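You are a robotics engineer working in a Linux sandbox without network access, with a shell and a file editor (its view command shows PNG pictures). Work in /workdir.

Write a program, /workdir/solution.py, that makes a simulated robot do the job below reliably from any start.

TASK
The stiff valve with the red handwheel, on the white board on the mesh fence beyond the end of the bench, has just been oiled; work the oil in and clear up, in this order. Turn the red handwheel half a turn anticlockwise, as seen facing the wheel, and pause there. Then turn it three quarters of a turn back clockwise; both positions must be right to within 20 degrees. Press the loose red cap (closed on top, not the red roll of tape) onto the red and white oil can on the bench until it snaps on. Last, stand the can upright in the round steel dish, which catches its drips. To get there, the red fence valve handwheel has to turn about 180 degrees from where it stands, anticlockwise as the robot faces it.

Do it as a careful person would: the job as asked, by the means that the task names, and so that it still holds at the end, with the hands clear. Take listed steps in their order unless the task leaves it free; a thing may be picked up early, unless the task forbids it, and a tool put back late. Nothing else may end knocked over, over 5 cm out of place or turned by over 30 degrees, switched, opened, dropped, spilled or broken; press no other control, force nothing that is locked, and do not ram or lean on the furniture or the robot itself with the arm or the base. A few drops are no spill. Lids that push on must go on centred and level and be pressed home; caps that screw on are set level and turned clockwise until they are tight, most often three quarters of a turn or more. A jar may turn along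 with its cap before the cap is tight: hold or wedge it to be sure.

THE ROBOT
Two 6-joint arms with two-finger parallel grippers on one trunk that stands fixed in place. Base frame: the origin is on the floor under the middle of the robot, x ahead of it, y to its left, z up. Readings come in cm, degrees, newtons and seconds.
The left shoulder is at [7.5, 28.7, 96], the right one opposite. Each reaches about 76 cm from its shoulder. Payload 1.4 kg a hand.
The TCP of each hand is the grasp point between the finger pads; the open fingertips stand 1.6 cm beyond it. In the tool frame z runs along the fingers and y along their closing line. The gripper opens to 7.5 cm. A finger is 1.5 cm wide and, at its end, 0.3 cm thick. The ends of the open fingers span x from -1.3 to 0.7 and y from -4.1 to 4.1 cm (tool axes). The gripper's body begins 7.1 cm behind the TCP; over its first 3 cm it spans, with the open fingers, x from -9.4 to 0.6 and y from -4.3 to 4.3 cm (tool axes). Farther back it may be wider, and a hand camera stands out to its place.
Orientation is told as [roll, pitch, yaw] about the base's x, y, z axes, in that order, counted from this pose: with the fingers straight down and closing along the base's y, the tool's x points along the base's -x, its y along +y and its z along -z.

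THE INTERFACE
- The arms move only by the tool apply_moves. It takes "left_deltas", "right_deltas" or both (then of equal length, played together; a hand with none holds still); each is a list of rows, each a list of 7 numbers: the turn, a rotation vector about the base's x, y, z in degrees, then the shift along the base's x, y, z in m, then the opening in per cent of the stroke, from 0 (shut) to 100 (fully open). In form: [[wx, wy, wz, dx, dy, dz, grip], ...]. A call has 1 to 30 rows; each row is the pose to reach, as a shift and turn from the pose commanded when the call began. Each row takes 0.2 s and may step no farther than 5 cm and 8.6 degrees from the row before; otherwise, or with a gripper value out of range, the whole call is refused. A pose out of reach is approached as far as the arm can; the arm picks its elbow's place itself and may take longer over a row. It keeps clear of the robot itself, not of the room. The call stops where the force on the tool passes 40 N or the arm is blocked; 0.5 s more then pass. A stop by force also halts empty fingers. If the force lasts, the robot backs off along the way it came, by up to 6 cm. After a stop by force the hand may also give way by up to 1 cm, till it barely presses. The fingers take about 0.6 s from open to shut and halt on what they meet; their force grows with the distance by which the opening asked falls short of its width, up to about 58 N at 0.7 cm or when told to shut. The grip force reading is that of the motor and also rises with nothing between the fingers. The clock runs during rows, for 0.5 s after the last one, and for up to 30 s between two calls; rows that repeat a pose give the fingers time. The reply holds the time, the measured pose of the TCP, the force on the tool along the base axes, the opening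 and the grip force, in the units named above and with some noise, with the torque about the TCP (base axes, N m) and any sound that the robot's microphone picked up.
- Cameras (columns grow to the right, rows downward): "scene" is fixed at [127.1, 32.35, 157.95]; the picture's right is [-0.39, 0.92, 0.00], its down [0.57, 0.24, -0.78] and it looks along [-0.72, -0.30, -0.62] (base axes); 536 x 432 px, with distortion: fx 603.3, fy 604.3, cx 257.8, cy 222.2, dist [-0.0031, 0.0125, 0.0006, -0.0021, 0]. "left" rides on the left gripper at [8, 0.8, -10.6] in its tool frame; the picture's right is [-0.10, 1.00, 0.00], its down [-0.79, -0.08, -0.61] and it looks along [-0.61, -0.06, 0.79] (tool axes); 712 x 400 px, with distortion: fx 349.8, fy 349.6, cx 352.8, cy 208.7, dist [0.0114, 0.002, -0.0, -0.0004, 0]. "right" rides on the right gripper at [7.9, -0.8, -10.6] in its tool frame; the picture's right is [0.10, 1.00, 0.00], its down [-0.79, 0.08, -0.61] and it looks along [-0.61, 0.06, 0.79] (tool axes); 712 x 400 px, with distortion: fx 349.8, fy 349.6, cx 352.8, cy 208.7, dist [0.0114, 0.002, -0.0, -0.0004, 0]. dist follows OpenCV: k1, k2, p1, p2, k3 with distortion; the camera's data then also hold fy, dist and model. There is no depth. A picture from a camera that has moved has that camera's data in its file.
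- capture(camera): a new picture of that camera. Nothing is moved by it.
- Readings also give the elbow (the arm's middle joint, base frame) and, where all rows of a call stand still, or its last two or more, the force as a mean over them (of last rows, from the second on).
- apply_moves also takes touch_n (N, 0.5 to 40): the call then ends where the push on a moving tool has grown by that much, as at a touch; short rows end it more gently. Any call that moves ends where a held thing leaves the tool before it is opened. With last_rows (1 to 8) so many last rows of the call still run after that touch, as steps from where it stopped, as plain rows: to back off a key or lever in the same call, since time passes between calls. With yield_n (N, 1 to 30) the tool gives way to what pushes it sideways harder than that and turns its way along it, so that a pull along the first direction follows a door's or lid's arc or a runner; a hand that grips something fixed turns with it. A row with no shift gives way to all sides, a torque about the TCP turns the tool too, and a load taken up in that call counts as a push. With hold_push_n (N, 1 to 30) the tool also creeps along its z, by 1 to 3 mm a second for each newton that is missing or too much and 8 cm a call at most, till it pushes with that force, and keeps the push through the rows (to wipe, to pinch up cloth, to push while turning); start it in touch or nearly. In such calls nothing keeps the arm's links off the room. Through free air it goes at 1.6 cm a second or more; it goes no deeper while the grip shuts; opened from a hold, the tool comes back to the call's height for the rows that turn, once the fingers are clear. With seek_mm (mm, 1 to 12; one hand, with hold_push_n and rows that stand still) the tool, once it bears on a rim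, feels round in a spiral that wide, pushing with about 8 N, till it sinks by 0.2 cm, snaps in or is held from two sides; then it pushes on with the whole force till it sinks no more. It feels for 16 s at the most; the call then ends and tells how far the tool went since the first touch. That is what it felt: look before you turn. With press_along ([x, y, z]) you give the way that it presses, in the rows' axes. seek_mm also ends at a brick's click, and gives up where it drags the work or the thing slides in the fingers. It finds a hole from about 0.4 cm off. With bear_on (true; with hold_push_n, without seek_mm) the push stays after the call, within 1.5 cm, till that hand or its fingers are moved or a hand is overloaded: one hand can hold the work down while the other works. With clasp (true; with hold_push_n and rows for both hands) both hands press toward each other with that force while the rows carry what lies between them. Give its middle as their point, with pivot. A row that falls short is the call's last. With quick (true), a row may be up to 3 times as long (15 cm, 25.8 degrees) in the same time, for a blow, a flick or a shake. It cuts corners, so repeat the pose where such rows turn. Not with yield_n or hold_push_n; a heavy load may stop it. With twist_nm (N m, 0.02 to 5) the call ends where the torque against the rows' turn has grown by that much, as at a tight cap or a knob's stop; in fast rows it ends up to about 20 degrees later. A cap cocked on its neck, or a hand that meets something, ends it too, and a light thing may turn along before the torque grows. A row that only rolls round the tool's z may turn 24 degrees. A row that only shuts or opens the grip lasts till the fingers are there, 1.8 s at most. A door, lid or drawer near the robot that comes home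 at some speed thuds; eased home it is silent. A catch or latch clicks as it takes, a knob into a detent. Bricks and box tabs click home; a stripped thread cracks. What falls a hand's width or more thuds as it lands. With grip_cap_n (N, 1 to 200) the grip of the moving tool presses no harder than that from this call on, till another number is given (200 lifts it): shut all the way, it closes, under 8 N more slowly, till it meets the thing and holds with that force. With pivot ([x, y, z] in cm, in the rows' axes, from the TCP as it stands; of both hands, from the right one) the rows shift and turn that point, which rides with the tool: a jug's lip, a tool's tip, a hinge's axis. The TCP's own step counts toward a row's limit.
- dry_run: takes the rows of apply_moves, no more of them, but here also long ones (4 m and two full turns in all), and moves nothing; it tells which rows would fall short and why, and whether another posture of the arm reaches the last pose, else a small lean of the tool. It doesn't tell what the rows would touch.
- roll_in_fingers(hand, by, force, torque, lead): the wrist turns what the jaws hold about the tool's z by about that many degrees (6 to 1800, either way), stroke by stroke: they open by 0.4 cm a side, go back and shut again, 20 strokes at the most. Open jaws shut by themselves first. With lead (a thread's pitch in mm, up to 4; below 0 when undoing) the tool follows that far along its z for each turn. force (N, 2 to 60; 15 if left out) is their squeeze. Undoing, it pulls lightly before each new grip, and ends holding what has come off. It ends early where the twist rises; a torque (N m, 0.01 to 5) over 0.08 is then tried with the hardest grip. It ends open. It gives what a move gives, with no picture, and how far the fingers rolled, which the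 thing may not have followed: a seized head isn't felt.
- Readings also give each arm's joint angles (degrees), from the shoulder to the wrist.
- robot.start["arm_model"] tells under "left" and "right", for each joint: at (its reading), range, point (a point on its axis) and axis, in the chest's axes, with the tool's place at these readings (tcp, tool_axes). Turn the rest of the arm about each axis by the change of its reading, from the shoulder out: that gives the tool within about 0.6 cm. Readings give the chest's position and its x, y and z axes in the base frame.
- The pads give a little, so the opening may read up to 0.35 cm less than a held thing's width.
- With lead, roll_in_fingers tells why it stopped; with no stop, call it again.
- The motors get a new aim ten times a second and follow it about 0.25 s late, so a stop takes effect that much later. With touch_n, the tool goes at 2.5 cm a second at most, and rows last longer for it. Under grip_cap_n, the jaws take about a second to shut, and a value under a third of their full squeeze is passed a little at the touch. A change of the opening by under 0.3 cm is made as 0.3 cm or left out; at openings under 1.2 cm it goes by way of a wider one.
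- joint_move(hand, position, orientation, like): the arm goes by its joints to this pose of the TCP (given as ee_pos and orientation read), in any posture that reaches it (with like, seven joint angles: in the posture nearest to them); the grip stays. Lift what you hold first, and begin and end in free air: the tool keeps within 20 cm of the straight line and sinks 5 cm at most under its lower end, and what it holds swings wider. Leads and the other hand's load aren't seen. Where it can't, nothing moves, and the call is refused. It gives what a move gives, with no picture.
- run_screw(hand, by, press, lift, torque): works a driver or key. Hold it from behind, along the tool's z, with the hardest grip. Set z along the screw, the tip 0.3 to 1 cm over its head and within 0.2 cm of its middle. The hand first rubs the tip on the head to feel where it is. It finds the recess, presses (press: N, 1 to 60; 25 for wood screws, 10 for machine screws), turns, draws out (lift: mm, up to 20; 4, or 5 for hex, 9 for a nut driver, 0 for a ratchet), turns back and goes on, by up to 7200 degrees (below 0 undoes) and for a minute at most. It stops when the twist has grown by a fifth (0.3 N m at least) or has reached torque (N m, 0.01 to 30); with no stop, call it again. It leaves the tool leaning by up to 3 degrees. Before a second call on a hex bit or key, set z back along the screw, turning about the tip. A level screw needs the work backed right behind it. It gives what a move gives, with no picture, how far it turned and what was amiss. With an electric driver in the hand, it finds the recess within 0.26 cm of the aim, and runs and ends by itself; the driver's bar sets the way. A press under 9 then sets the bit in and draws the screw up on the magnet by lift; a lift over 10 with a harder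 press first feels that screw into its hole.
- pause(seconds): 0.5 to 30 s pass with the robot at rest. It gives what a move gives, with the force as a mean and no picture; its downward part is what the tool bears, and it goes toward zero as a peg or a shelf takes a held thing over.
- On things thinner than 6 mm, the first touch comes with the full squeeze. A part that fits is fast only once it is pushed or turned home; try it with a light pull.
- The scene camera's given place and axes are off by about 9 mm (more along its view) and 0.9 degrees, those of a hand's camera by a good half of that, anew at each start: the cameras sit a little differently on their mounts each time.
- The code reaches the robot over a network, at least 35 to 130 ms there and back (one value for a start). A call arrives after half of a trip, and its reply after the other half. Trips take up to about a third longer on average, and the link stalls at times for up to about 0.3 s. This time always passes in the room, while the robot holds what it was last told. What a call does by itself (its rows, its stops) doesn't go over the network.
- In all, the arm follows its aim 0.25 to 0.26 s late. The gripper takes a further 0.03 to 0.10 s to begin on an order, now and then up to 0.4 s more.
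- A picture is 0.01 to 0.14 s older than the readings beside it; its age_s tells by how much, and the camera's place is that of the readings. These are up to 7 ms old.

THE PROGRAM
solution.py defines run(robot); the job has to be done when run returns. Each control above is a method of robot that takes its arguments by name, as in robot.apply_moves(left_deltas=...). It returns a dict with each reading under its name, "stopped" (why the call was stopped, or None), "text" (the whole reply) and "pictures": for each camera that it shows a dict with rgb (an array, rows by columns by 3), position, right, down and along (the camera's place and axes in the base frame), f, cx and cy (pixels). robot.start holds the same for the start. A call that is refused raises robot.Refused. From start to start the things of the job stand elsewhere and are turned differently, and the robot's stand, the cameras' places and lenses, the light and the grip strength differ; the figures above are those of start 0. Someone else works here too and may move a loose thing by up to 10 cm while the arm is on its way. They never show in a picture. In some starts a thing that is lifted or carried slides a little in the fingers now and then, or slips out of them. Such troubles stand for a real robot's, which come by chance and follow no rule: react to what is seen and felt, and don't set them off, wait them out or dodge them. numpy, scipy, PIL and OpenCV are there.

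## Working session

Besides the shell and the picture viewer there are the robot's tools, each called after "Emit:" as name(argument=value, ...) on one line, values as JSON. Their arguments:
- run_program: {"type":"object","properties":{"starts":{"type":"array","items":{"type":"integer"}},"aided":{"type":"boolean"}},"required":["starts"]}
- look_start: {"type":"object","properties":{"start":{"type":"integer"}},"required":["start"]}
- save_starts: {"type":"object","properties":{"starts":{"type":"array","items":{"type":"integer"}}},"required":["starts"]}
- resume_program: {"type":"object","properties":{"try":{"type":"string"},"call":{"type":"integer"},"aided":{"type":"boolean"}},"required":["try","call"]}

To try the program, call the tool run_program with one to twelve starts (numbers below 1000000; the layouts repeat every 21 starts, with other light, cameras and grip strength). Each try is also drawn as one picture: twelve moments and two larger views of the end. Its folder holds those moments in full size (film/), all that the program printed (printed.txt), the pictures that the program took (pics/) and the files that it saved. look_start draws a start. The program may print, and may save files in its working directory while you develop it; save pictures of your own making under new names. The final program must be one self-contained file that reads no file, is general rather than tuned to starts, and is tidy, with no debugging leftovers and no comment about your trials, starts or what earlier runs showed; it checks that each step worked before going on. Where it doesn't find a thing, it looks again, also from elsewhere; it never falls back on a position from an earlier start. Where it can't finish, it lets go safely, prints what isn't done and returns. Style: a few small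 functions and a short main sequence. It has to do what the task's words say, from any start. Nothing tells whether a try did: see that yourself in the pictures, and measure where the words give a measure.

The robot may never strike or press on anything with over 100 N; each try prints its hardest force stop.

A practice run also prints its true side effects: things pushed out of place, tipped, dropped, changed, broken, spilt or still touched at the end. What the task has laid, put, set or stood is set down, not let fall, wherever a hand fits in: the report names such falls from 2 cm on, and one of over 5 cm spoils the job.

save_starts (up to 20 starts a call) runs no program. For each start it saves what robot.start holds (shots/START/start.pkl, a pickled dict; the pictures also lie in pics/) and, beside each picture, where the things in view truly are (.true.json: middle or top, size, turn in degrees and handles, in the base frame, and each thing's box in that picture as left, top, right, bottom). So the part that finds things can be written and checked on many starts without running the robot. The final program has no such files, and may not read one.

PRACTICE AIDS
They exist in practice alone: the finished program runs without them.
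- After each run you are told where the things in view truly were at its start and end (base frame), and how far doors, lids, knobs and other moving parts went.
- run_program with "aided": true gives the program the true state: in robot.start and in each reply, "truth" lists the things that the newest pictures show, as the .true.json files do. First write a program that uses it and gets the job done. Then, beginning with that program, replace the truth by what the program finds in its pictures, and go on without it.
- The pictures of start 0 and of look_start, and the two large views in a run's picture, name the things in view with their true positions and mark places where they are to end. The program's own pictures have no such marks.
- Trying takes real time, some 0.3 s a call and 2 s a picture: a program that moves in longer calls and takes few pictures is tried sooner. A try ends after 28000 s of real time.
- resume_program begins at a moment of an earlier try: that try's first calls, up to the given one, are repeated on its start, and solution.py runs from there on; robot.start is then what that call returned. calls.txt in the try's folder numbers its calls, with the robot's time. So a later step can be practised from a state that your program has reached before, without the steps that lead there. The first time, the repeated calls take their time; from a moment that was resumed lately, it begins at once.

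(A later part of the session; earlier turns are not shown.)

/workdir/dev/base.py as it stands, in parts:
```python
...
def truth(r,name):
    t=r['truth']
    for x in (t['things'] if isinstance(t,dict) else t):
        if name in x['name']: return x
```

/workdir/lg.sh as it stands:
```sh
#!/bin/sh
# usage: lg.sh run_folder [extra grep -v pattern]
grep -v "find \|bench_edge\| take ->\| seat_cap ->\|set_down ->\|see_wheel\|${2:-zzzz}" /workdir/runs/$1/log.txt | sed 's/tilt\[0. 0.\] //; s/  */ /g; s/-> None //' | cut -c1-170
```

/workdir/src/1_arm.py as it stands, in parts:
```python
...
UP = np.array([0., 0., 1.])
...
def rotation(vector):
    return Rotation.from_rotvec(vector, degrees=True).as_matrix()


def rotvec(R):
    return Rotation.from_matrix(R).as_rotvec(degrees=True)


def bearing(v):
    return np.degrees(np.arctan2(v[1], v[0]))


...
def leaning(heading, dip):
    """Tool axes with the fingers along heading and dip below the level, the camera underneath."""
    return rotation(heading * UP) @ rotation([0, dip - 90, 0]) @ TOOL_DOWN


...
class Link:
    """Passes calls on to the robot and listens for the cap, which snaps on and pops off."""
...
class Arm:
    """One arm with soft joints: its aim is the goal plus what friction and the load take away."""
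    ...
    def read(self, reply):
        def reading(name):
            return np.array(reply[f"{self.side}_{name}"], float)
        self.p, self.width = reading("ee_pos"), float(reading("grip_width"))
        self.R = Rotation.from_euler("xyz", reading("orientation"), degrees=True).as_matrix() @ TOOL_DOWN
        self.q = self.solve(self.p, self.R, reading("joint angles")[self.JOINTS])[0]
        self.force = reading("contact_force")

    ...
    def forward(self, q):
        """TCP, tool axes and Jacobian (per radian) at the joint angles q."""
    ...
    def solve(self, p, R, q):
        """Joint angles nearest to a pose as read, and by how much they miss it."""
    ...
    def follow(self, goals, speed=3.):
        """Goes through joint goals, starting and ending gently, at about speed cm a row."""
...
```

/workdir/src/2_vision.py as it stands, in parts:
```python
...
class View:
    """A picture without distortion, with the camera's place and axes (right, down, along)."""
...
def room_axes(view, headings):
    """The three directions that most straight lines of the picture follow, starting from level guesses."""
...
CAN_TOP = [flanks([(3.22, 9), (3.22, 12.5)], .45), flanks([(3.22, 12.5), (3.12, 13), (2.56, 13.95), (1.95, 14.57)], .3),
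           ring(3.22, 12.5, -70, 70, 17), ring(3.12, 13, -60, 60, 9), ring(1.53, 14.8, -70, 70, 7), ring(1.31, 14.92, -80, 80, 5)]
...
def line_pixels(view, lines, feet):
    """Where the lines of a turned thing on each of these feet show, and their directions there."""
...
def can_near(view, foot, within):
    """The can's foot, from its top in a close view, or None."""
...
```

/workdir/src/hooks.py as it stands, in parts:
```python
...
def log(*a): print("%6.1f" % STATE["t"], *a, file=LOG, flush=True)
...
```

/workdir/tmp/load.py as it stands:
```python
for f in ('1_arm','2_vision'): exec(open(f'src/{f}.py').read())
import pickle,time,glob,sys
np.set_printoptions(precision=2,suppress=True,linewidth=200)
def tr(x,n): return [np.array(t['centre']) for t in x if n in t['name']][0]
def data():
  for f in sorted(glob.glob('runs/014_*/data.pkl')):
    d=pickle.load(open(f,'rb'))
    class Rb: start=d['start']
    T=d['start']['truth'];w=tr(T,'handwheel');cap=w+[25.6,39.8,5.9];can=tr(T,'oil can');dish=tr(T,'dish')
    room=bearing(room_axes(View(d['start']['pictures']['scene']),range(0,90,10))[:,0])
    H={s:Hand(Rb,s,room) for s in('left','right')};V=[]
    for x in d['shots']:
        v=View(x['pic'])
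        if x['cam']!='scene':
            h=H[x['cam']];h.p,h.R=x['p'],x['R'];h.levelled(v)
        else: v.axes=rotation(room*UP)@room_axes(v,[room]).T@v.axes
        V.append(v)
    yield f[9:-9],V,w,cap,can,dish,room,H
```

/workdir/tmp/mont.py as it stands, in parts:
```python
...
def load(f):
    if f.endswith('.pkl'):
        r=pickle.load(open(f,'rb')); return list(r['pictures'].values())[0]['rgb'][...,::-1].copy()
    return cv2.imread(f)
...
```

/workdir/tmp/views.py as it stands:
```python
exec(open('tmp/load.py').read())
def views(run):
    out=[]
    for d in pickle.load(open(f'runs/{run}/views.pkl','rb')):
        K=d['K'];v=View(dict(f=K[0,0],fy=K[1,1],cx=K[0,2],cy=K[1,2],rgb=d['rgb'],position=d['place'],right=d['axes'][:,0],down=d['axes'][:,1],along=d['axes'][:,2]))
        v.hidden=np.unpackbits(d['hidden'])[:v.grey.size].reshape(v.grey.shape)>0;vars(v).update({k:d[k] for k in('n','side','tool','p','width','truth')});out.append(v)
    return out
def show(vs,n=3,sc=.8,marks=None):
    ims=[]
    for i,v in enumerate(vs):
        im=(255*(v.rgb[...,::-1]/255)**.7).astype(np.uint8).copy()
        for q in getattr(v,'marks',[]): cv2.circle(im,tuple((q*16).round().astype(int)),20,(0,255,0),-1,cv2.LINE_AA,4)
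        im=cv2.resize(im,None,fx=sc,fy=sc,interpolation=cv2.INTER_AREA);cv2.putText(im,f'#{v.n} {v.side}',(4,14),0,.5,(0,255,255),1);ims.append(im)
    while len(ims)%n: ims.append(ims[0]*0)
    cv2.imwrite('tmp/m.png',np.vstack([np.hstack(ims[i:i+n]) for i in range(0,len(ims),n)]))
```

```bash
cd /workdir; ./lg.sh 020_start38 "sighting\|withdraw\|take_can" | head -50; echo; ./lg.sh 020_start36 "sighting\|withdraw\|take_can" | head -60
```

```text
 8.1 #7 plan_capping -> (right, Grasp(h26 dip14 z0.9), None) | 
 23.9 #14 cap_near -> Cap([72.79 2.35 77.19] m0.77) | cap=[73.5, 1.4, 74.3]
 31.1 #20 grip | r p[72.56 2.2 77.56] w6.51 F[1. 1. 1.] push0 | cap=[73.6, 1.3, 74.3] can=[65.3, 12.0, 80.1]
 34.7 #23 cap_near -> Cap([69.72 0.79 95.65] tilt[1.54 0.6 ] m0.89) | cap=[70.6, -0.1, 92.4]
 [-0.15 0.81 0.57]
 [-0.97 -0. -0.2) | r p[69.24 0.5 96.01] w6.51 F[ 8. 3. -1.] push0 | 
 39.8 #29 cap_near -> Cap([54.64 5.32 92.08] tilt[-2.67 -2.09] m0.86) | cap=[55.7, 4.4, 89.0]
 39.8 #29 can_near -> [66.34 14.35 75.01] | can=[65.3, 12.0, 80.1]
 45.4 #34 cap_near -> Cap([66.83 14.5 93.04] tilt[0.1 0.23] m0.56) | cap=[67.3, 12.7, 89.3]
 45.4 #34 can_near | can=[65.3, 12.0, 80.1]
 56.5 #46 bear_down | r p[65.77 13.96 92.22] w6.47 F[-6. -4. 6.] push4 | cap=[67.1, 12.8, 88.9] can=[65.3, 12.0, 80.1]
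 56.5 #46 seat_cap RAISED Failed("the cap doesn't sit on the can")
 73.1 #61 bear_down | r p[71.74 1.87 77.7 ] w6.4 F[-5. -2. 5.] push3 | cap=[72.9, 1.0, 74.5] can=[65.3, 12.0, 80.1]
 75.7 #63 grip | r p[71.82 1.87 77.97] w7.49 F[ 2. 1. -0.] push0 | cap=[72.7, 0.9, 74.3] can=[65.3, 12.0, 80.1]
 83.8 #70 plan_capping -> (right, Grasp(h26 dip26 z0.4), [62.63 16.18 72. ]) | 
 92.5 #74 take RAISED Failed('things have been moved')
 98.0 #79 plan_capping -> (right, Grasp(h26 dip23 z0.4), None) | 
 114.7 #86 cap_near -> Cap([72.21 1.94 76.93] m0.92) | cap=[72.7, 0.9, 74.3]
 121.5 #91 grip | r p[71.87 1.8 77.13] w6.4 F[-6. -3. 3.] push0 | cap=[72.6, 0.9, 74.4] can=[65.3, 12.0, 80.1]
 125.1 #94 cap_near -> Cap([69.22 0.47 95.59] tilt[1.5 0.62] m0.87) | cap=[69.7, -0.5, 92.6]
 [-0.23 0.81 0.54]
 [-0.92 0. -0.3) | r p[68.62 0.15 95.69] w6.4 F[ 0. -1. -1.] push0 | 
 130.3 #100 cap_near -> Cap([55.73 6.27 93.82] tilt[ 1.3 -0.34] m0.82) | cap=[56.5, 5.3, 90.7]
 130.3 #100 can_near -> [66.78 14.52 74.63] | can=[65.3, 12.0, 80.1]
 135.5 !! heard: snap
 135.5 !! stopped in row 1 (right hand): the force on the tool passed its limit at 40 N (the reading
 135.5 #104 seat_cap RAISED Failed('stopped in row 1 (right hand): the force on the tool passed its limit at 40 N (the readings are from after the stop); the commanded po
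 143.7 !! stopped in row 2 (right hand): the arm was blocked; the commanded pose is now the measured
 147.5 #113 bear_down | r p[72.64 2.46 90.02] w6.4 F[4. 2. 4.] push3 | cap=[74.0, 2.0, 87.3] can=[74.0, 2.0, 80.1]
 150.1 #115 grip | r p[72.7 2.58 90.25] w7.49 F[-5. -3. 2.] push0 | cap=[73.9, 2.0, 87.3] can=[73.9, 2.0, 80.1]
 166.8 #129 cap_near -> Cap([74. 1.27 88.53] m0.91) | cap=[73.9, 2.0, 87.3]
 178.4 #140 grip | l p[73.51 1.44 83.81] w6.54 F[-1. 0. 1.] push0 | cap=[73.9, 2.0, 87.3] can=[73.9, 2.0, 80.1]
 181.1 #142 carry_can | can=[73.5, 2.1, 85.6] dish=[51.7, 26.8, 74.1]
 181.1 #145 rim_over_tcp -> 2.30 | can=[73.5, 2.1, 85.6]
 186.5 #148 carry_can | can=[59.2, 16.5, 86.6] dish=[51.7, 26.8, 74.1]
 186.5 #151 rim_over_tcp -> 2.20 | can=[59.2, 16.5, 86.6]
 189.6 #152 carry_can | can=[51.2, 24.9, 86.5] dish=[51.7, 26.8, 74.1]
 189.6 #155 rim_over_tcp -> 2.20 | can=[51.2, 24.9, 86.5]
 192.7 #157 carry_can | can=[51.3, 25.1, 83.3] dish=[51.7, 26.8, 74.1]
 201.7 #168 bear_down | l p[50.62 25.2 84.72] w6.54 F[1. 1. 5.] push3 | cap=[51.2, 25.2, 88.7] can=[51.3, 25.2, 81.5]
 204.2 #170 grip | l p[50.77 25.09 84.87] w7.49 F[-2. 1. 2.] push0 | cap=[51.5, 25.2, 88.7] can=[51.5, 25.2, 81.5]

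 7.8 #7 plan_capping -> (left, Grasp(h-21 dip35 z0.9), None) | 
 18.8 #14 cap_near -> Cap([70.89 4.5 73.37] m0.97) | cap=[70.0, 4.9, 74.3]
 28.5 #23 grip | l p[70.86 4.52 74.84] w6.5 F[-4. 1. 1.] push0 | cap=[69.9, 4.8, 74.3] can=[57.6, 21.8, 80.1]
 31.8 #26 cap_near -> Cap([66.83 6.16 92.04] tilt[ 0.99 -0.53] m0.92) | cap=[66.1, 6.3, 92.7]
 [ 0.09 0.99 -0.13]
 [-0.82 0. -0.5) | l p[66.81 6.21 93.37] w6.5 F[ 0. 0. -3.] push0 | 
 37.4 #32 cap_near -> Cap([48.73 23.09 92.9 ] tilt[ 0.21 -0.33] m0.92) | cap=[48.0, 23.1, 93.9]
 37.4 #32 can_near | can=[57.6, 21.8, 80.1]
 [ 0.09 0.99 -0.13]
 [-0.82 0. -0.5) | l p[48.69 23.12 94.22] w6.5 F[-0. -0. -3.] push0 | 
 39.8 #37 cap_near -> Cap([48.77 23.14 94.64] tilt[ 0.15 -0.45] m0.97) | cap=[48.0, 23.1, 95.6]
 39.8 #37 can_near | can=[57.6, 21.8, 80.1]
 [ 0.09 0.99 -0.13]
 [-0.82 0. -0.5) | l p[48.72 23.16 95.96] w6.5 F[-2. -1. -5.] push0 | 
 43.2 #43 cap_near -> Cap([48.9 23.02 91.84] tilt[-0.66 0.22] m0.92) | cap=[48.2, 23.0, 92.9]
 43.2 #43 can_near | can=[57.6, 21.8, 80.1]
 [ 0.09 0.99 -0.13]
 [-0.82 0. -0.5) | l p[48.85 23.07 93.15] w6.5 F[ 2. -1. 1.] push0 | 
 46.6 #49 cap_near -> Cap([48.96 23.04 93.05] tilt[ 0.54 -0.1 ] m0.91) | cap=[48.3, 23.1, 94.1]
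 46.6 #49 can_near | can=[57.6, 21.8, 80.1]
 64.1 #66 bear_down | l p[70.06 4.68 74.72] w6.5 F[-2. 1. 6.] push3 | cap=[69.4, 4.9, 74.3] can=[57.6, 21.8, 80.1]
 66.4 #68 grip | l p[70.19 4.56 74.82] w7.49 F[ 3. -2. -1.] push0 | cap=[69.5, 4.9, 74.3] can=[57.6, 21.8, 80.1]
 74.3 #75 plan_capping -> (left, Grasp(h-21 dip35 z0.9), None) | 
 85.5 #82 cap_near -> Cap([70.31 4.41 73.39] m0.96) | cap=[69.5, 4.9, 74.3]
 94.5 #90 grip | l p[69.94 4.54 73.98] w6.5 F[ 5. -2. 0.] push0 | cap=[69.5, 4.8, 74.3] can=[57.6, 21.8, 80.1]
 97.9 #93 cap_near -> Cap([66.2 5.94 91.78] tilt[0.79 0.31] m0.90) | cap=[65.6, 6.1, 92.4]
 [ 0.11 0.99 -0.13]
 [-0.81 0.01 -0.5) | l p[65.98 6.05 92.19] w6.5 F[ 0. 1. -3.] push0 | 
 105.2 #101 cap_near -> Cap([48.61 23.05 93.43] tilt[ 0.53 -0.69] m0.86) | cap=[47.9, 23.0, 94.4]
 105.2 #101 can_near -> [59.94 21.4 70.09] | can=[57.6, 21.8, 80.1]
 109.1 #105 cap_near -> Cap([59.91 21.48 88.09] tilt[-0.45 -0.28] m0.90) | cap=[59.3, 21.5, 89.1]
 109.1 #105 can_near | can=[57.6, 21.8, 80.1]
 119.0 #117 bear_down | l p[59.95 21.5 88.08] w6.5 F[-2. 0. 6.] push4 | cap=[59.7, 21.4, 88.8] can=[57.6, 21.8, 80.1]
 119.0 #117 seat_cap RAISED Failed("the cap doesn't sit on the can")
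 136.0 #133 bear_down | l p[69.27 4.89 73.87] w6.5 F[-9. 4. 4.] push3 | cap=[68.8, 5.0, 74.3] can=[57.6, 21.8, 80.1]
 138.6 #135 grip | l p[69.31 4.81 73.99] w7.49 F[-2. 1. 1.] push0 | cap=[68.8, 5.0, 74.3] can=[57.6, 21.8, 80.1]
 146.7 #142 plan_capping -> (left, Grasp(h-22 dip35 z0.9), None) | 
 158.1 #149 cap_near -> Cap([69.65 4.49 73.39] m0.95) | cap=[68.8, 5.0, 74.3]
 167.9 #158 grip | l p[69.16 4.61 73.81] w6.5 F[ 2. -2. 0.] push0 | cap=[68.7, 4.7, 74.3] can=[57.6, 21.8, 80.1]
 171.2 #161 cap_near -> Cap([65.85 5.98 92.82] tilt[0.15 0.21] m0.87) | cap=[65.2, 6.1, 93.5]
 [ 0.1 0.99 -0.13]
 [-0.81 0. -0.5) | l p[65.54 6.13 93.02] w6.5 F[-0. 0. -2.] push0 | 
 176.8 #167 cap_near -> Cap([48.21 23.01 93.39] tilt[ 0.47 -0.03] m0.90) | cap=[47.5, 23.0, 94.4]
 176.8 #167 can_near -> [60.28 21.54 70.04] | can=[57.6, 21.8, 80.1]
 184.7 #176 cap_near -> Cap([60.94 21.39 89.15] tilt[-2.8 0.53] m0.66) | cap=[60.5, 21.3, 90.2]
 184.7 #176 can_near | can=[57.6, 21.9, 80.1]
 187.7 !! stopped in row 1 (left hand): the arm was blocked; the commanded pose is now the measured 
 187.7 #179 seat_cap RAISED Failed('stopped in row 1 (left hand): the arm was blocked; the commanded pose is now the measured one')
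 201.2 #192 bear_down | l p[68.48 4.8 74.5 ] w6.5 F[-1. 1. 4.] push3 | cap=[68.2, 4.9, 75.2] can=[57.6, 21.9, 80.1]
 203.5 #194 grip | l p[68.12 4.93 74.2 ] w7.49 F[ 2. -0. -1.] push0 | cap=[67.6, 5.1, 74.3] can=[57.6, 21.9, 80.1]
 211.6 #201 plan_capping -> (left, Grasp(h-22 dip41 z0.4), None) | 
 222.3 #208 cap_near -> Cap([68.42 4.79 73.42] m0.96) | cap=[67.6, 5.1, 74.3]
 231.3 #216 grip | l p[68.07 4.93 73.8 ] w6.5 F[ 4. -2. -0.] push0 | cap=[67.5, 4.9, 74.3] can=[57.6, 21.9, 80.1]
 234.7 #219 cap_near -> Cap([64.47 6.51 93.35] tilt[-0.47 -0.79] m0.89) | cap=[63.8, 6.5, 94.1]
 [ 0.08 0.99 -0.12]
 [-0.75 -0.02 -0.6) | l p[64.24 6.65 93.4 ] w6.42 F[-8. 3. -4.] push0 | 
 240.8 #226 cap_near -> Cap([49.16 23.21 94.81] tilt[-0.94 0.48] m0.97) | cap=[48.5, 23.2, 95.8]
 240.8 #226 can_near -> [58.46 21.68 70.9 ] | can=[57.6, 21.9, 80.1]
 245.2 #231 cap_near -> Cap([58.63 21.65 88.83] tilt[-0.28 0.17] m0.94) | cap=[58.0, 21.8, 89.8]
 245.2 #231 can_near -> [58.26 21.68 71.06] | can=[57.6, 21.9, 80.1]
```

```bash
cd /workdir; cat > tmp/t34.py <<'E'
exec(open('tmp/views.py').read())
out=[]
for run,ns,b in [('020_start36',[32,37,43,101,167,226],[.8,-.1,-1]),('020_start38',[29,100],[-.8,1,3.1])]:
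    for v in views(run):
        if v.n in ns and v.width<7:
            foot=np.array(v.truth['can']['centre'])-[0,0,8.1]+b
            f=can_near(v,foot,2.5);print(run,v.n,foot,f)
            v.marks=list(line_pixels(v,CAN_TOP,(foot if f is None else f)[None])[0][0]*3-[220*3,0]+1)
            v.rgb=cv2.resize(v.rgb[:150,220:480],None,fx=3,fy=3,interpolation=cv2.INTER_CUBIC).clip(0,255);out.append(v)
show(out,3,.7)
E
python3 tmp/t34.py; sed -n '/^9[5-9] /p;/^10[0-9] /p;/^11[0-3] /p' runs/020_start38/moves.txt | cut -c1-170
```

```text
020_start36 32 [58.4 21.7 71. ] None
020_start36 37 [58.4 21.7 71. ] None
020_start36 43 [58.4 21.7 71. ] [58.78 21.81 70.79]
020_start36 101 [58.4 21.7 71. ] [58.56 21.86 70.86]
020_start36 167 [58.4 21.7 71. ] [59.92 21.54 70.22]
020_start36 226 [58.4 21.8 71. ] [58.44 21.67 70.91]
020_start38 29 [64.5 13.  75.1] [64.26 13.09 75.  ]
020_start38 100 [64.5 13.  75.1] [66.83 14.57 74.61]
95 127.6 r 8 [55.45, 5.57, 95.73] w 6.4 g 42.4 F [ 4.  4. -3.] push 0.0 cap=[56.7, 4.8, 92.5] can=[65.3, 12.0, 80.1]
99 130.3 r 2 [55.23, 5.88, 93.93] w 6.4 g 42.4 F [-2. -1.  3.] push 0.0 cap=[56.5, 5.3, 91.0] can=[65.3, 12.0, 80.1]
101 131.4 r 1 [55.16, 5.53, 93.3] w 6.4 g 42.5 F [ 4.  2. -2.] push 0.0 cap=[56.5, 4.6, 90.2] can=[65.3, 12.0, 80.1]
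102 133.4 r 7 [66.28, 13.68, 95.52] w 6.4 g 42.2 F [-8. -6.  1.] push 0.0 cap=[65.9, 11.6, 88.1] can=[65.3, 12.0, 80.1]
103 134.2 r 1 [66.37, 14.48, 98.7] w 6.4 g 42.3 F [-7. -5.  4.] push 0.0 cap=[65.6, 12.1, 87.4] can=[65.4, 12.0, 80.1]
104 135.5 r 1 [66.93, 14.75, 100.58] w 6.4 g 42.3 F [-10.  -8.  -3.] push 0.0 cap=[66.1, 12.5, 87.3] can=[66.0, 12.5, 80.1] heard: snap stopped in row 1 (right hand): the
105 136.5 r 2 [66.39, 14.41, 93.6] w 6.4 g 42.6 F [15. 10. -2.] push 0.0 cap=[66.7, 13.0, 87.3] can=[66.9, 13.1, 80.1]
106 138.8 r 8 [67.28, -0.1, 94.97] w 6.4 g 42.3 F [ 6.  4. -2.] push 0.0 cap=[68.8, -0.2, 93.7] can=[68.4, -0.3, 86.5]
107 141.2 r 9 [72.01, 2.21, 89.82] w 6.4 g 42.6 F [-11.  -4.   8.] push 0.0 cap=[73.4, 1.8, 87.3] can=[73.4, 1.8, 80.1]
108 142.2 r 2 [72.31, 2.37, 89.57] w 6.4 g 42.4 F [-8. -3. 10.] push 0.0 cap=[73.7, 1.9, 87.3] can=[73.7, 1.9, 80.1]
109 143.7 r 2 [72.47, 2.42, 90.26] w 6.4 g 42.4 F [-8. -4.  1.] push 0.0 cap=[73.9, 2.0, 87.3] can=[74.0, 2.0, 80.1] stopped in row 2 (right hand): the arm was blocked; t
110 144.5 r 1 [72.46, 2.46, 90.27] w 6.4 g 41.9 F [-11.  -5.   1.] push 0.0 cap=[74.0, 2.0, 87.3] can=[74.0, 2.0, 80.1]
111 145.5 r 2 [72.56, 2.57, 90.22] w 6.4 g 42.6 F [0. 0. 0.] push 0.7 cap=[74.0, 2.0, 87.3] can=[74.0, 2.0, 80.1]
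112 146.5 r 2 [72.59, 2.53, 90.15] w 6.4 g 42.8 F [-5. -2.  1.] push 1.4 cap=[74.0, 2.0, 87.3] can=[74.0, 2.0, 80.1]
113 147.5 r 2 [72.64, 2.46, 90.02] w 6.4 g 42.4 F [4. 2. 4.] push 2.1 cap=[74.0, 2.0, 87.3] can=[74.0, 2.0, 80.1]
```

View /workdir/tmp/m.png

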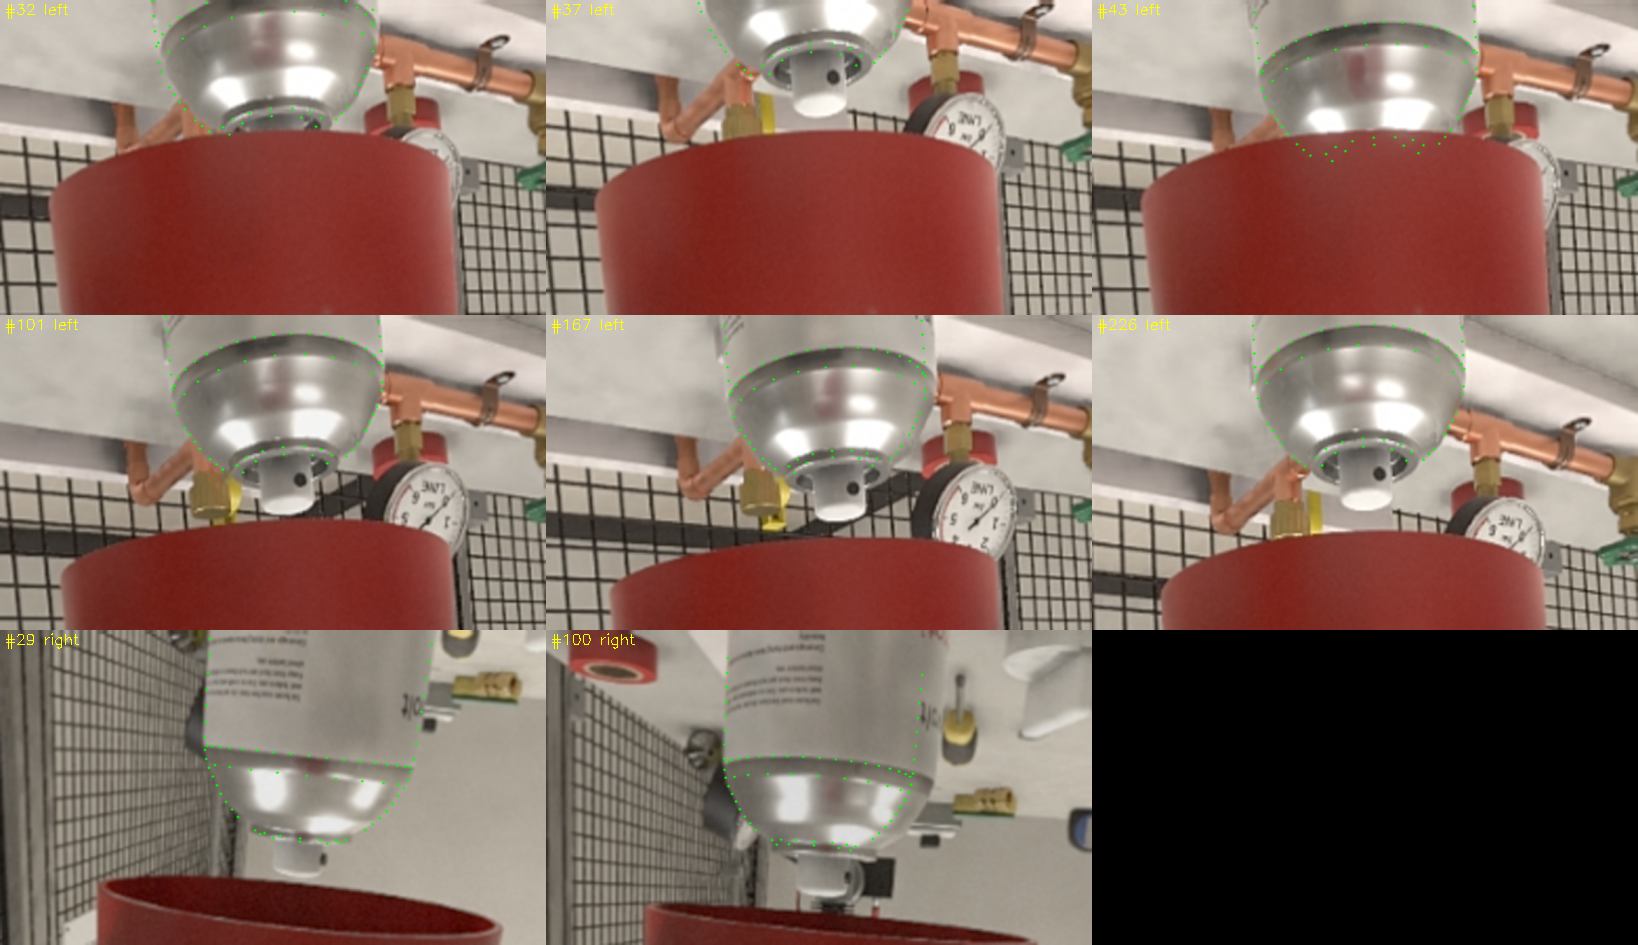

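```bash
cd /workdir; grep -n "" runs/020_start38/calls.txt | sed -n '100,108p' | cut -c1-700; ls runs/020_start38/film; sed -n '/^2[0-9] /p;/^3[0-9] /p' runs/020_start38/moves.txt | cut -c1-150
```

```text
100:100 130.4 s capture
101:101 131.4 s apply_moves
102:102 133.4 s apply_moves
103:103 134.2 s apply_moves
104:104 135.5 s apply_moves
105:105 136.5 s apply_moves
106:106 138.8 s apply_moves
107:107 141.2 s apply_moves
108:108 142.2 s apply_moves
00_0s.png
01_19s.png
02_37s.png
03_49s.png
04_72s.png
05_84s.png
06_98s.png
07_116s.png
08_144s.png
09_163s.png
10_190s.png
11_211s.png
20 31.1 r 7 [72.56, 2.2, 77.56] w 6.51 g 40.5 F [1. 1. 1.] push 0.0 cap=[73.6, 1.3, 74.3] can=[65.3, 12.0, 80.1]
21 32.1 r 2 [72.25, 2.04, 77.79] w 6.51 g 40.6 F [ 9.  4. -5.] push 0.0 cap=[73.3, 1.2, 74.3] can=[65.3, 12.0, 80.1]
22 34.7 r 10 [69.24, 0.5, 96.01] w 6.51 g 40.7 F [ 8.  3. -1.] push 0.0 cap=[70.6, -0.1, 92.4] can=[65.3, 12.0, 80.1]
24 37.2 r 8 [54.17, 5.01, 96.21] w 6.47 g 40.6 F [ 4.  3. -4.] push 0.0 cap=[55.7, 4.3, 92.5] can=[65.3, 12.0, 80.1]
28 39.8 r 3 [54.14, 4.93, 92.44] w 6.47 g 40.7 F [0. 1. 3.] push 0.0 cap=[55.7, 4.3, 89.0] can=[65.3, 12.0, 80.1]
30 41.1 r 2 [53.75, 4.83, 94.01] w 6.47 g 40.3 F [ 0.  0. -4.] push 0.0 cap=[55.2, 4.0, 90.4] can=[65.3, 12.0, 80.1]
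31 43.3 r 8 [66.04, 13.57, 96.04] w 6.47 g 40.2 F [-14. -11.  -1.] push 0.0 cap=[66.6, 12.1, 89.0] can=[65.3, 12.0, 80.1]
32 44.5 r 3 [66.01, 13.67, 93.33] w 6.47 g 39.9 F [ 1. -0.  1.] push 0.0 cap=[67.3, 12.6, 89.6] can=[65.3, 12.0, 80.1]
33 45.4 r 1 [66.03, 13.84, 93.17] w 6.47 g 40.8 F [-7. -6.  3.] push 0.0 cap=[67.3, 12.7, 89.5] can=[65.3, 12.0, 80.1]
35 46.5 r 1 [66.09, 13.93, 92.71] w 6.47 g 40.3 F [8. 5. 2.] push 0.0 cap=[67.4, 12.8, 89.0] can=[65.4, 12.0, 80.1]
36 47.3 r 1 [66.17, 14.0, 92.82] w 6.47 g 40.5 F [9. 5. 1.] push 0.0 cap=[67.5, 12.9, 89.1] can=[65.4, 12.1, 80.1]
37 48.1 r 1 [66.08, 14.0, 92.81] w 6.47 g 40.7 F [7. 4. 2.] push 0.0 cap=[67.4, 12.9, 89.0] can=[65.4, 12.1, 80.1]
38 48.9 r 1 [66.0, 13.99, 92.73] w 6.47 g 40.0 F [4. 3. 3.] push 0.0 cap=[67.4, 12.9, 89.0] can=[65.4, 12.1, 80.1]
39 49.7 r 1 [65.89, 13.95, 92.65] w 6.47 g 40.7 F [-2. -3.  1.] push 0.0 cap=[67.3, 12.8, 89.0] can=[65.3, 12.0, 80.1]
```

```bash
cd /workdir; cat > solution.py <<'E'
import numpy as np
def show(r):
    print(r["time_s"], r["right_ee_pos"], r["right_orientation"], r["right_joint angles"], r["right_elbow"], r["right_contact_force"], r["right_torque"], [t["centre"] for t in r.get("truth", []) if t["name"] == "lid"])
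def run(robot):
    show(robot.start)
    show(robot.capture(camera="scene"))
    show(robot.capture(camera="right"))
    show(robot.pause(seconds=2))
E
```

```text
(no output)
```

Emit:
resume_program(try="020_start38", call=103, aided=true)

```text
start 38: the program crashed; ended at 134 s after 1 calls; force stops 0; side effects: oil spray/cap is still touched; picture: runs/021_start38/film.png
truly, at the start (base frame, cm): red fence valve handwheel middle [48.0, -38.4, 68.4], turned to 360.0 degrees (shut 0.0, open 1440.0); penetrating oil can middle [65.3, 12.0, 80.1], turned -120.0 degrees; steel parts dish middle [51.7, 26.8, 74.1], turned 63.0 degrees; red tie tab middle [59.6, -40.2, 76.9], turned to -0.0 degrees (shut 0.0, open 25.0)
truly, at the end (base frame, cm): red fence valve handwheel middle [48.0, -38.4, 68.4], turned to 360.0 degrees (shut 0.0, open 1440.0); penetrating oil can middle [65.4, 12.0, 80.1], turned -119.0 degrees; steel parts dish middle [51.7, 26.8, 74.1], turned 63.0 degrees; lid middle [65.6, 12.1, 87.4], turned 137.0 degrees; brass test port cap middle [86.4, 8.3, 78.9], turned 135.0 degrees; white valve adapter middle [75.0, 36.8, 74.8], turned -150.0 degrees; insulating tape middle [101.8, 21.2, 72.9], turned 135.0 degrees; copper elbow middle [63.6, 49.5, 73.2], turned 135.0 degrees
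truly, parts that move: red fence valve handwheel turns from 0 (shut) to 1440 (open) degrees: 360 at the start, 360 to 360 on the way, 360 at the end; red tie tab turns from 0 (shut) to 25 (open) degrees: -0 at the start, -0 to -0 on the way, -0 at the end
134.2 [66.34, 14.46, 98.72] [23.1, -78.4, 12.4] [36.2, 72.8, 0.0, 22.6, 5.3, 90.3, 4.7] [28.0, -13.9, 103.81] [-7.1, -5.1, 4.4] [0.01, 0.04, 0.03] [[65.6, 12.1, 87.4]]
Traceback (most recent call last):
  File "solution.py", line 6, in run
    show(robot.capture(camera="scene"))
    ~~~~^^^^^^^^^^^^^^^^^^^^^^^^^^^^^^^
  File "solution.py", line 3, in show
    print(r["time_s"], r["right_ee_pos"], r["right_orientation"], r["right_joint angles"], r["right_elbow"], r["right_contact_force"], r["right_torque"], [t["centre"] for t in r.get("truth", []) if t["name"] == "lid"])
          ~^^^^^^^^^^
KeyError: 'time_s'
```

```bash
cd /workdir; cat src/1_arm.py src/2_vision.py src/3_job.py > solution.py; cat >> solution.py <<'E'

np.set_printoptions(precision=1, suppress=True, linewidth=220)
def run(robot):
    r = robot.start
    pics = {c: robot.capture(camera=c)["pictures"][c] for c in ("scene", "right")}
    room = bearing(room_axes(View(pics["scene"]), range(0, 90, 10))[:, 0])
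    v = View(pics["right"])
    turn = rotation(room * UP) @ room_axes(v, room + np.array([-4, 0, 4])).T
    print("turn", rotvec(turn), robot.capture(camera="right").keys())
    r = robot.pause(seconds=2)
    print(r["text"][:900])
E
```

```text
(no output)
```

Emit:
resume_program(try="020_start38", call=103, aided=true)

```text
start 38: the program ran to its end; ended at 136 s after 4 calls; force stops 1, the hardest at 40 N; side effects: oil spray/cap is still touched; picture: runs/022_start38/film.png
truly, at the start (base frame, cm): red fence valve handwheel middle [48.0, -38.4, 68.4], turned to 360.0 degrees (shut 0.0, open 1440.0); penetrating oil can middle [65.3, 12.0, 80.1], turned -120.0 degrees; steel parts dish middle [51.7, 26.8, 74.1], turned 63.0 degrees; red tie tab middle [59.6, -40.2, 76.9], turned to -0.0 degrees (shut 0.0, open 25.0)
truly, at the end (base frame, cm): red fence valve handwheel middle [48.0, -38.4, 68.4], turned to 360.0 degrees (shut 0.0, open 1440.0); penetrating oil can middle [65.5, 12.1, 80.2], turned -119.0 degrees; steel parts dish middle [51.7, 26.8, 74.1], turned 63.0 degrees; lid middle [66.3, 12.6, 88.7], turned 137.0 degrees; brass test port cap middle [86.4, 8.3, 78.9], turned 135.0 degrees; white valve adapter middle [75.0, 36.8, 74.8], turned -150.0 degrees; insulating tape middle [101.8, 21.2, 72.9], turned 135.0 degrees; copper elbow middle [63.6, 49.5, 73.2], turned 135.0 degrees
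truly, parts that move: red fence valve handwheel turns from 0 (shut) to 1440 (open) degrees: 360 at the start, 360 to 360 on the way, 360 at the end; red tie tab turns from 0 (shut) to 25 (open) degrees: -0 at the start, -0 to -0 on the way, -0 at the end
turn [-14.6   8.7  11.5] dict_keys(['stopped', 'text', 'taken', 'truth', 'pictures'])
time_s: 136.3
left_ee_pos: [32.2, 25.93, 106.03]
left_orientation: [-1.0, -22.4, -11.4]
left_contact_force: [-0.8, -0.4, -0.4]
left_mean force: [1.53, -0.62, 0.82]
left_torque: [0.03, 0.01, -0.02]
left_grip_width: 7.49
left_grip_force: 0.1
left_joint angles: [7.9, -9.8, 0.0, 95.2, 72.2, 87.7, -3.2]
left_elbow: [3.49, 30.29, 121.99]
right_ee_pos: [66.64, 14.57, 97.02]
right_orientation: [24.5, -79.0, 10.9]
right_contact_force: [10.3, 7.0, -2.8]
right_mean force: [-16.43, -12.3, 4.74]
right_torque: [0.1, -0.09, -0.03]
right_grip_width: 6.4
right_grip_force: 42.3
right_joint angles: [36.1, 72.4, 0.0, 27.8, -0.3, 90.3, 4.7]
right_elbow: [27.9, -13.99, 104.01]
chest position: [0.01, -0.01, 96.0]
chest axes: [[1.0, 0.0, 0.0], [0.0, 1.0, 0.0], [0.0, 0.0, 1.0]]
stops so far: 1, the hardest at 40 N
stopped (right hand): the force on the tool passed its limit at 40 N (the readings are from after t
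```

```bash
cd /workdir; cat src/1_arm.py src/2_vision.py src/3_job.py > solution.py; cat >> solution.py <<'E'

import pickle
np.set_printoptions(precision=1, suppress=True, linewidth=220)
def run(robot):
    st = pickle.load(open("/workdir/shots/0/start.pkl", "rb")) if 0 else None
    pics = {c: robot.capture(camera=c)["pictures"][c] for c in ("scene", "right")}
    room = bearing(room_axes(View(pics["scene"]), range(0, 90, 10))[:, 0])
    link = Link(robot); a = Arm(link, "right"); a.opening = 0.
    def rep(tag):
        r = robot.capture(camera="right"); v = View(r["pictures"]["right"])
        cap = np.array([t["centre"] for t in r["truth"] if t["name"] == "lid"][0])
        best = rotation(room * UP) @ room_axes(v, room + np.array([-4, 0, 4])).T
        print(tag, "q", a.q, "goal-q", a.goal - a.q, "p", a.p, "true-read", cap - a.p, "turn", rotation(-bearing(a.p - a.base) * UP) @ rotvec(best), "F", a.force)
    for q in [(20, 40, 90, -25), (20, 50, 70, -15), (20, 55, 55, -5), (20, 60, 45, 0), (20, 62, 40, 3), (20, 64, 35, 6), (20, 66, 30, 9), (20, 68, 25, 12), (20, 70, 20, 15), (20, 68, 25, 12), (20, 66, 30, 9), (20, 64, 35, 6), (20, 60, 45, 0)]:
        try: a.follow([np.array([q[0], q[1] - 4, q[2], q[3], 90., 0.])]); rep("")
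        except Failed as e: print(e)
E
```

```text
(no output)
```

Emit:
resume_program(try="020_start38", call=95, aided=true)

```text
start 38: the program ran to its end; ended at 143 s after 26 calls; force stops 2, the hardest at 40 N; side effects: oil spray/cap is still touched; picture: runs/023_start38/film.png
truly, at the start (base frame, cm): red fence valve handwheel middle [48.0, -38.4, 68.4], turned to 360.0 degrees (shut 0.0, open 1440.0); penetrating oil can middle [65.3, 12.0, 80.1], turned -120.0 degrees; steel parts dish middle [51.7, 26.8, 74.1], turned 63.0 degrees; red tie tab middle [59.6, -40.2, 76.9], turned to -0.0 degrees (shut 0.0, open 25.0)
truly, at the end (base frame, cm): red fence valve handwheel middle [48.0, -38.4, 68.4], turned to 360.0 degrees (shut 0.0, open 1440.0); penetrating oil can middle [65.3, 12.0, 80.1], turned -120.0 degrees; steel parts dish middle [51.7, 26.8, 74.1], turned 63.0 degrees; lid middle [74.9, -5.4, 101.5], turned 123.0 degrees; brass test port cap middle [86.4, 8.3, 78.9], turned 135.0 degrees
truly, parts that move: red fence valve handwheel turns from 0 (shut) to 1440 (open) degrees: 360 at the start, 360 to 360 on the way, 360 at the end; red tie tab turns from 0 (shut) to 25 (open) degrees: -0 at the start, -0 to -0 on the way, -0 at the end
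 q [ 20.3  34.   91.5 -25.2  89.9   0. ] goal-q [-0.3  2.  -1.5  0.2  0.1 -0. ] p [65.1 -8.1 99.8] true-read [ 1.4 -0.1 -2.8] turn [-4.3  6.4  1.7] F [-9.4 -3.2 -0.6]
 q [ 20.4  43.9  71.4 -16.3  89.9   0. ] goal-q [-0.4  2.1 -1.4  1.3  0.1 -0. ] p [ 69.8  -6.3 101.9] true-read [ 1.5 -0.1 -2.9] turn [-4.3  6.4  1.6] F [-12.7  -4.3  -1.9]
 q [20.2 49.2 56.2 -6.1 89.8 -0. ] goal-q [-0.2  1.8 -1.2  1.1  0.2  0. ] p [ 71.9  -5.7 104.4] true-read [ 1.3 -0.1 -3. ] turn [-4.4  6.4  1.8] F [-12.2  -5.   -2.2]
 q [20.2 53.7 47.7 -1.9 89.8  0. ] goal-q [-0.2  2.3 -2.7  1.9  0.2 -0. ] p [ 73.1  -5.3 104.3] true-read [ 1.1 -0.1 -3.2] turn [-4.4  6.7  1.9] F [-14.2  -3.8  -4.3]
 q [20.2 56.  42.2  1.3 89.8 -0.1] goal-q [-0.2  2.  -2.2  1.7  0.2  0.1] p [ 73.5  -5.1 104.9] true-read [ 1.1 -0.2 -3.2] turn [-4.3  6.7  1.8] F [-15.1  -5.1  -3.6]
 q [20.2 57.6 37.6  3.8 89.8 -0.1] goal-q [-0.2  2.4 -2.6  2.2  0.2  0.1] p [ 73.8  -5.  105.8] true-read [ 0.9 -0.2 -3.1] turn [-4.4  6.5  1.8] F [-15.   -6.1  -4.3]
 q [20.2 58.5 34.7  5.6 89.7 -0.1] goal-q [-0.2  3.5 -4.7  3.4  0.3  0.1] p [ 73.9  -4.9 106.4] true-read [ 0.7 -0.4 -3.6] turn [-4.4  6.6  1.9] F [-11.9  -3.1  -3.1]
 q [20.2 59.7 30.9  8.1 89.7 -0.1] goal-q [-0.2  4.3 -5.9  3.9  0.3  0.1] p [ 74.   -4.9 107.1] true-read [ 0.2 -0.5 -4.5] turn [-4.3  7.5  1.8] F [-14.8  -6.   -3.9]
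stopped in row 1 (right hand): the force on the tool passed its limit at 40 N (the readings are from after the stop); the commanded pose is now the measured one
stopped in row 1 (right hand): the force on the tool passed its limit at 40 N (the readings are from after the stop); the commanded pose is now the measured one
 q [20.1 61.  30.7  8.1 90.1 -0.1] goal-q [-0.1  1.  -0.7  0.9 -0.1  0.1] p [ 74.3  -5.1 105.7] true-read [ 0.1 -0.4 -4.5] turn [-4.4  6.6  2.1] F [-11.4  -3.9  -3.7]
 q [20.1 60.1 33.7  6.7 90.1 -0.1] goal-q [-0.1 -0.1  1.3 -0.7 -0.1  0.1] p [ 74.2  -5.1 104.8] true-read [ 0.5 -0.3 -2.7] turn [-4.4  5.1  1.8] F [15.   6.4  2.7]
 q [20.1 56.6 43.6  1.  90.1 -0.1] goal-q [-0.1 -0.6  1.4 -1.  -0.1  0.1] p [ 73.6  -5.3 103.1] true-read [ 1.3 -0.1 -1.5] turn [-4.3  3.5  1.9] F [15.1  5.9  2.5]
```

```bash
cd /workdir; cat > tmp/t35.py <<'E'
exec(open('tmp/views.py').read())
import re
st=pickle.load(open('shots/0/start.pkl','rb'))
class Rb: start=st
H={s:Arm(Rb,s) for s in('left','right')}
h=H['right'];print(h.points,h.tool[0],h.at)
for e in (0,10,15,20,25,30,35,40,45,50,60):
    p,R,_=h.forward(np.array([0,60,e,0,90,0.]));w=p-R[:,2]*np.linalg.norm(h.tool[0]-h.points[3]);print(e,np.linalg.norm(w-h.chest-h.points[1]).round(2),end='; ')
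print()
for run in sorted(glob.glob('runs/019_*')+glob.glob('runs/020_*')):
    L=open(run+'/log.txt').read();m=re.search(r'plan_capping -> \((\w+), Grasp\(h(\S+) dip(\d+)',L);h=H[m[1]]
    g=[l for l in L.splitlines() if ' grip ' in l and 'w6' in l and float(re.search(r'p\[(.*?)\]',l)[1].split()[2])<79][0]
    p=np.array(re.search(r'p\[(.*?)\]',g)[1].split(),float);n=int(re.search(r'#(\d+)',g)[1])
    v=[v for v in views(run[5:]) if v.n<n and v.side==m[1]][-1]
    j=sorted(glob.glob(run+f'/pics/*_{m[1]}.json'));j=[json for json in j]
    q=h.solve(p,leaning(float(m[2]),float(m[3])),np.array([0,40,100,0,90,0.]))
    print(run,m.groups(),p,q[0].round(),round(q[1],2),g.split('|')[2][:28])
E
python3 tmp/t35.py
```

```text
[[  6.   -30.    -4.09]
 [  7.81 -29.15   0.  ]
 [ 10.19 -28.02  26.27]
 [ 32.99 -17.28  27.32]
 [ 36.59 -15.59  19.93]
 [ 33.02 -17.25  16.39]] [ 28.63 -17.14   3.28] [25.23  5.72 95.66 78.39 89.63 25.31]
0 50.7; 10 50.66; 15 50.5; 20 50.24; 25 49.88; 30 49.43; 35 48.89; 40 48.25; 45 47.53; 50 46.71; 60 44.81; 
runs/019_start23 ('left', '15', '32') [66.88  0.62 76.38] [ 33.  94.  10.  29. 129.  31.] 0.18  cap=[67.0, 1.6, 74.8] can=[
runs/019_start29 ('left', '-5', '47') [70.52 11.97 74.59] [17. 88. 21. 29. 98.  9.] 0.37  cap=[70.3, 11.6, 74.3] can=
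runs/019_start35 ('left', '-19', '50') [67.21  8.35 73.98] [20. 81. 34. 25. 90.  0.] 0.0  cap=[66.5, 8.2, 74.6] can=[
runs/019_start36 ('left', '-21', '35') [70.64  4.57 74.25] [22. 83. 38.  4. 90.  0.] 0.0  cap=[70.0, 4.9, 74.3] can=[
runs/019_start37 ('left', '-10', '38') [69.81  3.99 76.14] [ 24.  83.  31.  15. 101.   9.] 0.0  cap=[70.1, 4.8, 74.4] can=[
runs/019_start38 ('right', '26', '14') [72.52  2.15 77.61] [ 26.  87.  40. -23.  90.  -0.] 0.0  cap=[73.6, 1.2, 74.3] can=[
runs/019_start39 ('right', '25', '11') [73.67  1.73 75.99] [ 25.  95.  29. -23.  90.   0.] 0.0  cap=[73.7, 1.1, 74.3] can=[
runs/019_start40 ('left', '0', '47') [67.07  8.05 74.41] [ 23.  79.  38.  22. 105.  17.] 0.0  cap=[66.5, 8.2, 74.3] can=[
runs/019_start41 ('left', '-9', '38') [70.43  4.33 75.94] [ 24.  88.  21.  20. 102.   9.] 0.0  cap=[70.0, 5.0, 74.3] can=[
runs/020_start29 ('left', '-5', '47') [70.4  11.79 74.59] [17. 88. 20. 29. 98.  9.] 0.32  cap=[70.3, 11.4, 74.3] can=
runs/020_start36 ('left', '-21', '35') [70.86  4.52 74.84] [22. 83. 36.  6. 90.  0.] 0.0  cap=[69.9, 4.8, 74.3] can=[
runs/020_start38 ('right', '26', '14') [72.56  2.2  77.56] [ 26.  87.  39. -22.  90.  -0.] 0.0  cap=[73.6, 1.3, 74.3] can=[
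```

```bash
cd /workdir; sed -i 's/"right"/"left"/g; s/for q in \[(20, 40.*/for q in [(0, 40, 90, -25), (0, 55, 55, -5), (0, 60, 45, 0), (0, 62, 40, 3), (0, 64, 35, 6), (0, 66, 30, 9), (0, 68, 25, 12), (0, 70, 20, 15), (0, 72, 15, 18), (0, 68, 25, 12), (0, 64, 35, 6), (0, 60, 45, 0), (0, 55, 55, -5), (0, 60, 45, 0)]:/' solution.py; sed -i 's/picture\["left"\], picture\["down"\]/picture["right"], picture["down"]/' solution.py; grep -n '"left"' solution.py | cut -c1-140; sed -n '/^2[0-9] /p' runs/020_start29/moves.txt | cut -c1-130
```

```text
605:    "left": [([32, 26, 106], -12, 70), ([40, 36, 104], -30, 68), ([34, 16, 104], 8, 70)],
606:    "left": [([35, -10, 105], 50, 60), ([46, -18, 102], 58, 64), ([32, -8, 103], 35, 64)],
622:        self.left, self.right = self.hands = [Hand(self.link, side, self.room) for side in ("left", "left")]
1091:    pics = {c: robot.capture(camera=c)["pictures"][c] for c in ("scene", "left")}
1093:    link = Link(robot); a = Arm(link, "left"); a.opening = 0.
1095:        r = robot.capture(camera="left"); v = View(r["pictures"]["left"])
20 26.2 l 2 [70.11, 11.9, 74.72] w 6.47 g 40.6 F [-4.  0. -2.] push 0.0 cap=[70.0, 11.5, 74.3] can=[63.3, 24.8, 80.1]
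21 28.8 l 10 [66.49, 12.55, 92.85] w 6.44 g 39.4 F [-0.  0. -3.] push 0.0 cap=[66.3, 12.6, 92.5] can=[63.3, 24.8, 80.1]
23 31.4 l 9 [55.25, 25.91, 93.95] w 6.44 g 38.6 F [ 6. -0.  0.] push 0.0 cap=[55.0, 25.8, 93.7] can=[63.3, 24.8, 80.1]
27 34.1 l 1 [55.09, 25.9, 94.64] w 6.44 g 39.1 F [ 2. -0. -3.] push 0.0 cap=[54.8, 25.8, 94.3] can=[63.3, 24.8, 80.1]
28 35.0 l 1 [55.11, 25.9, 95.95] w 6.44 g 39.0 F [ 5. -1. -1.] push 0.0 cap=[54.9, 25.8, 95.6] can=[63.3, 24.8, 80.1]
```

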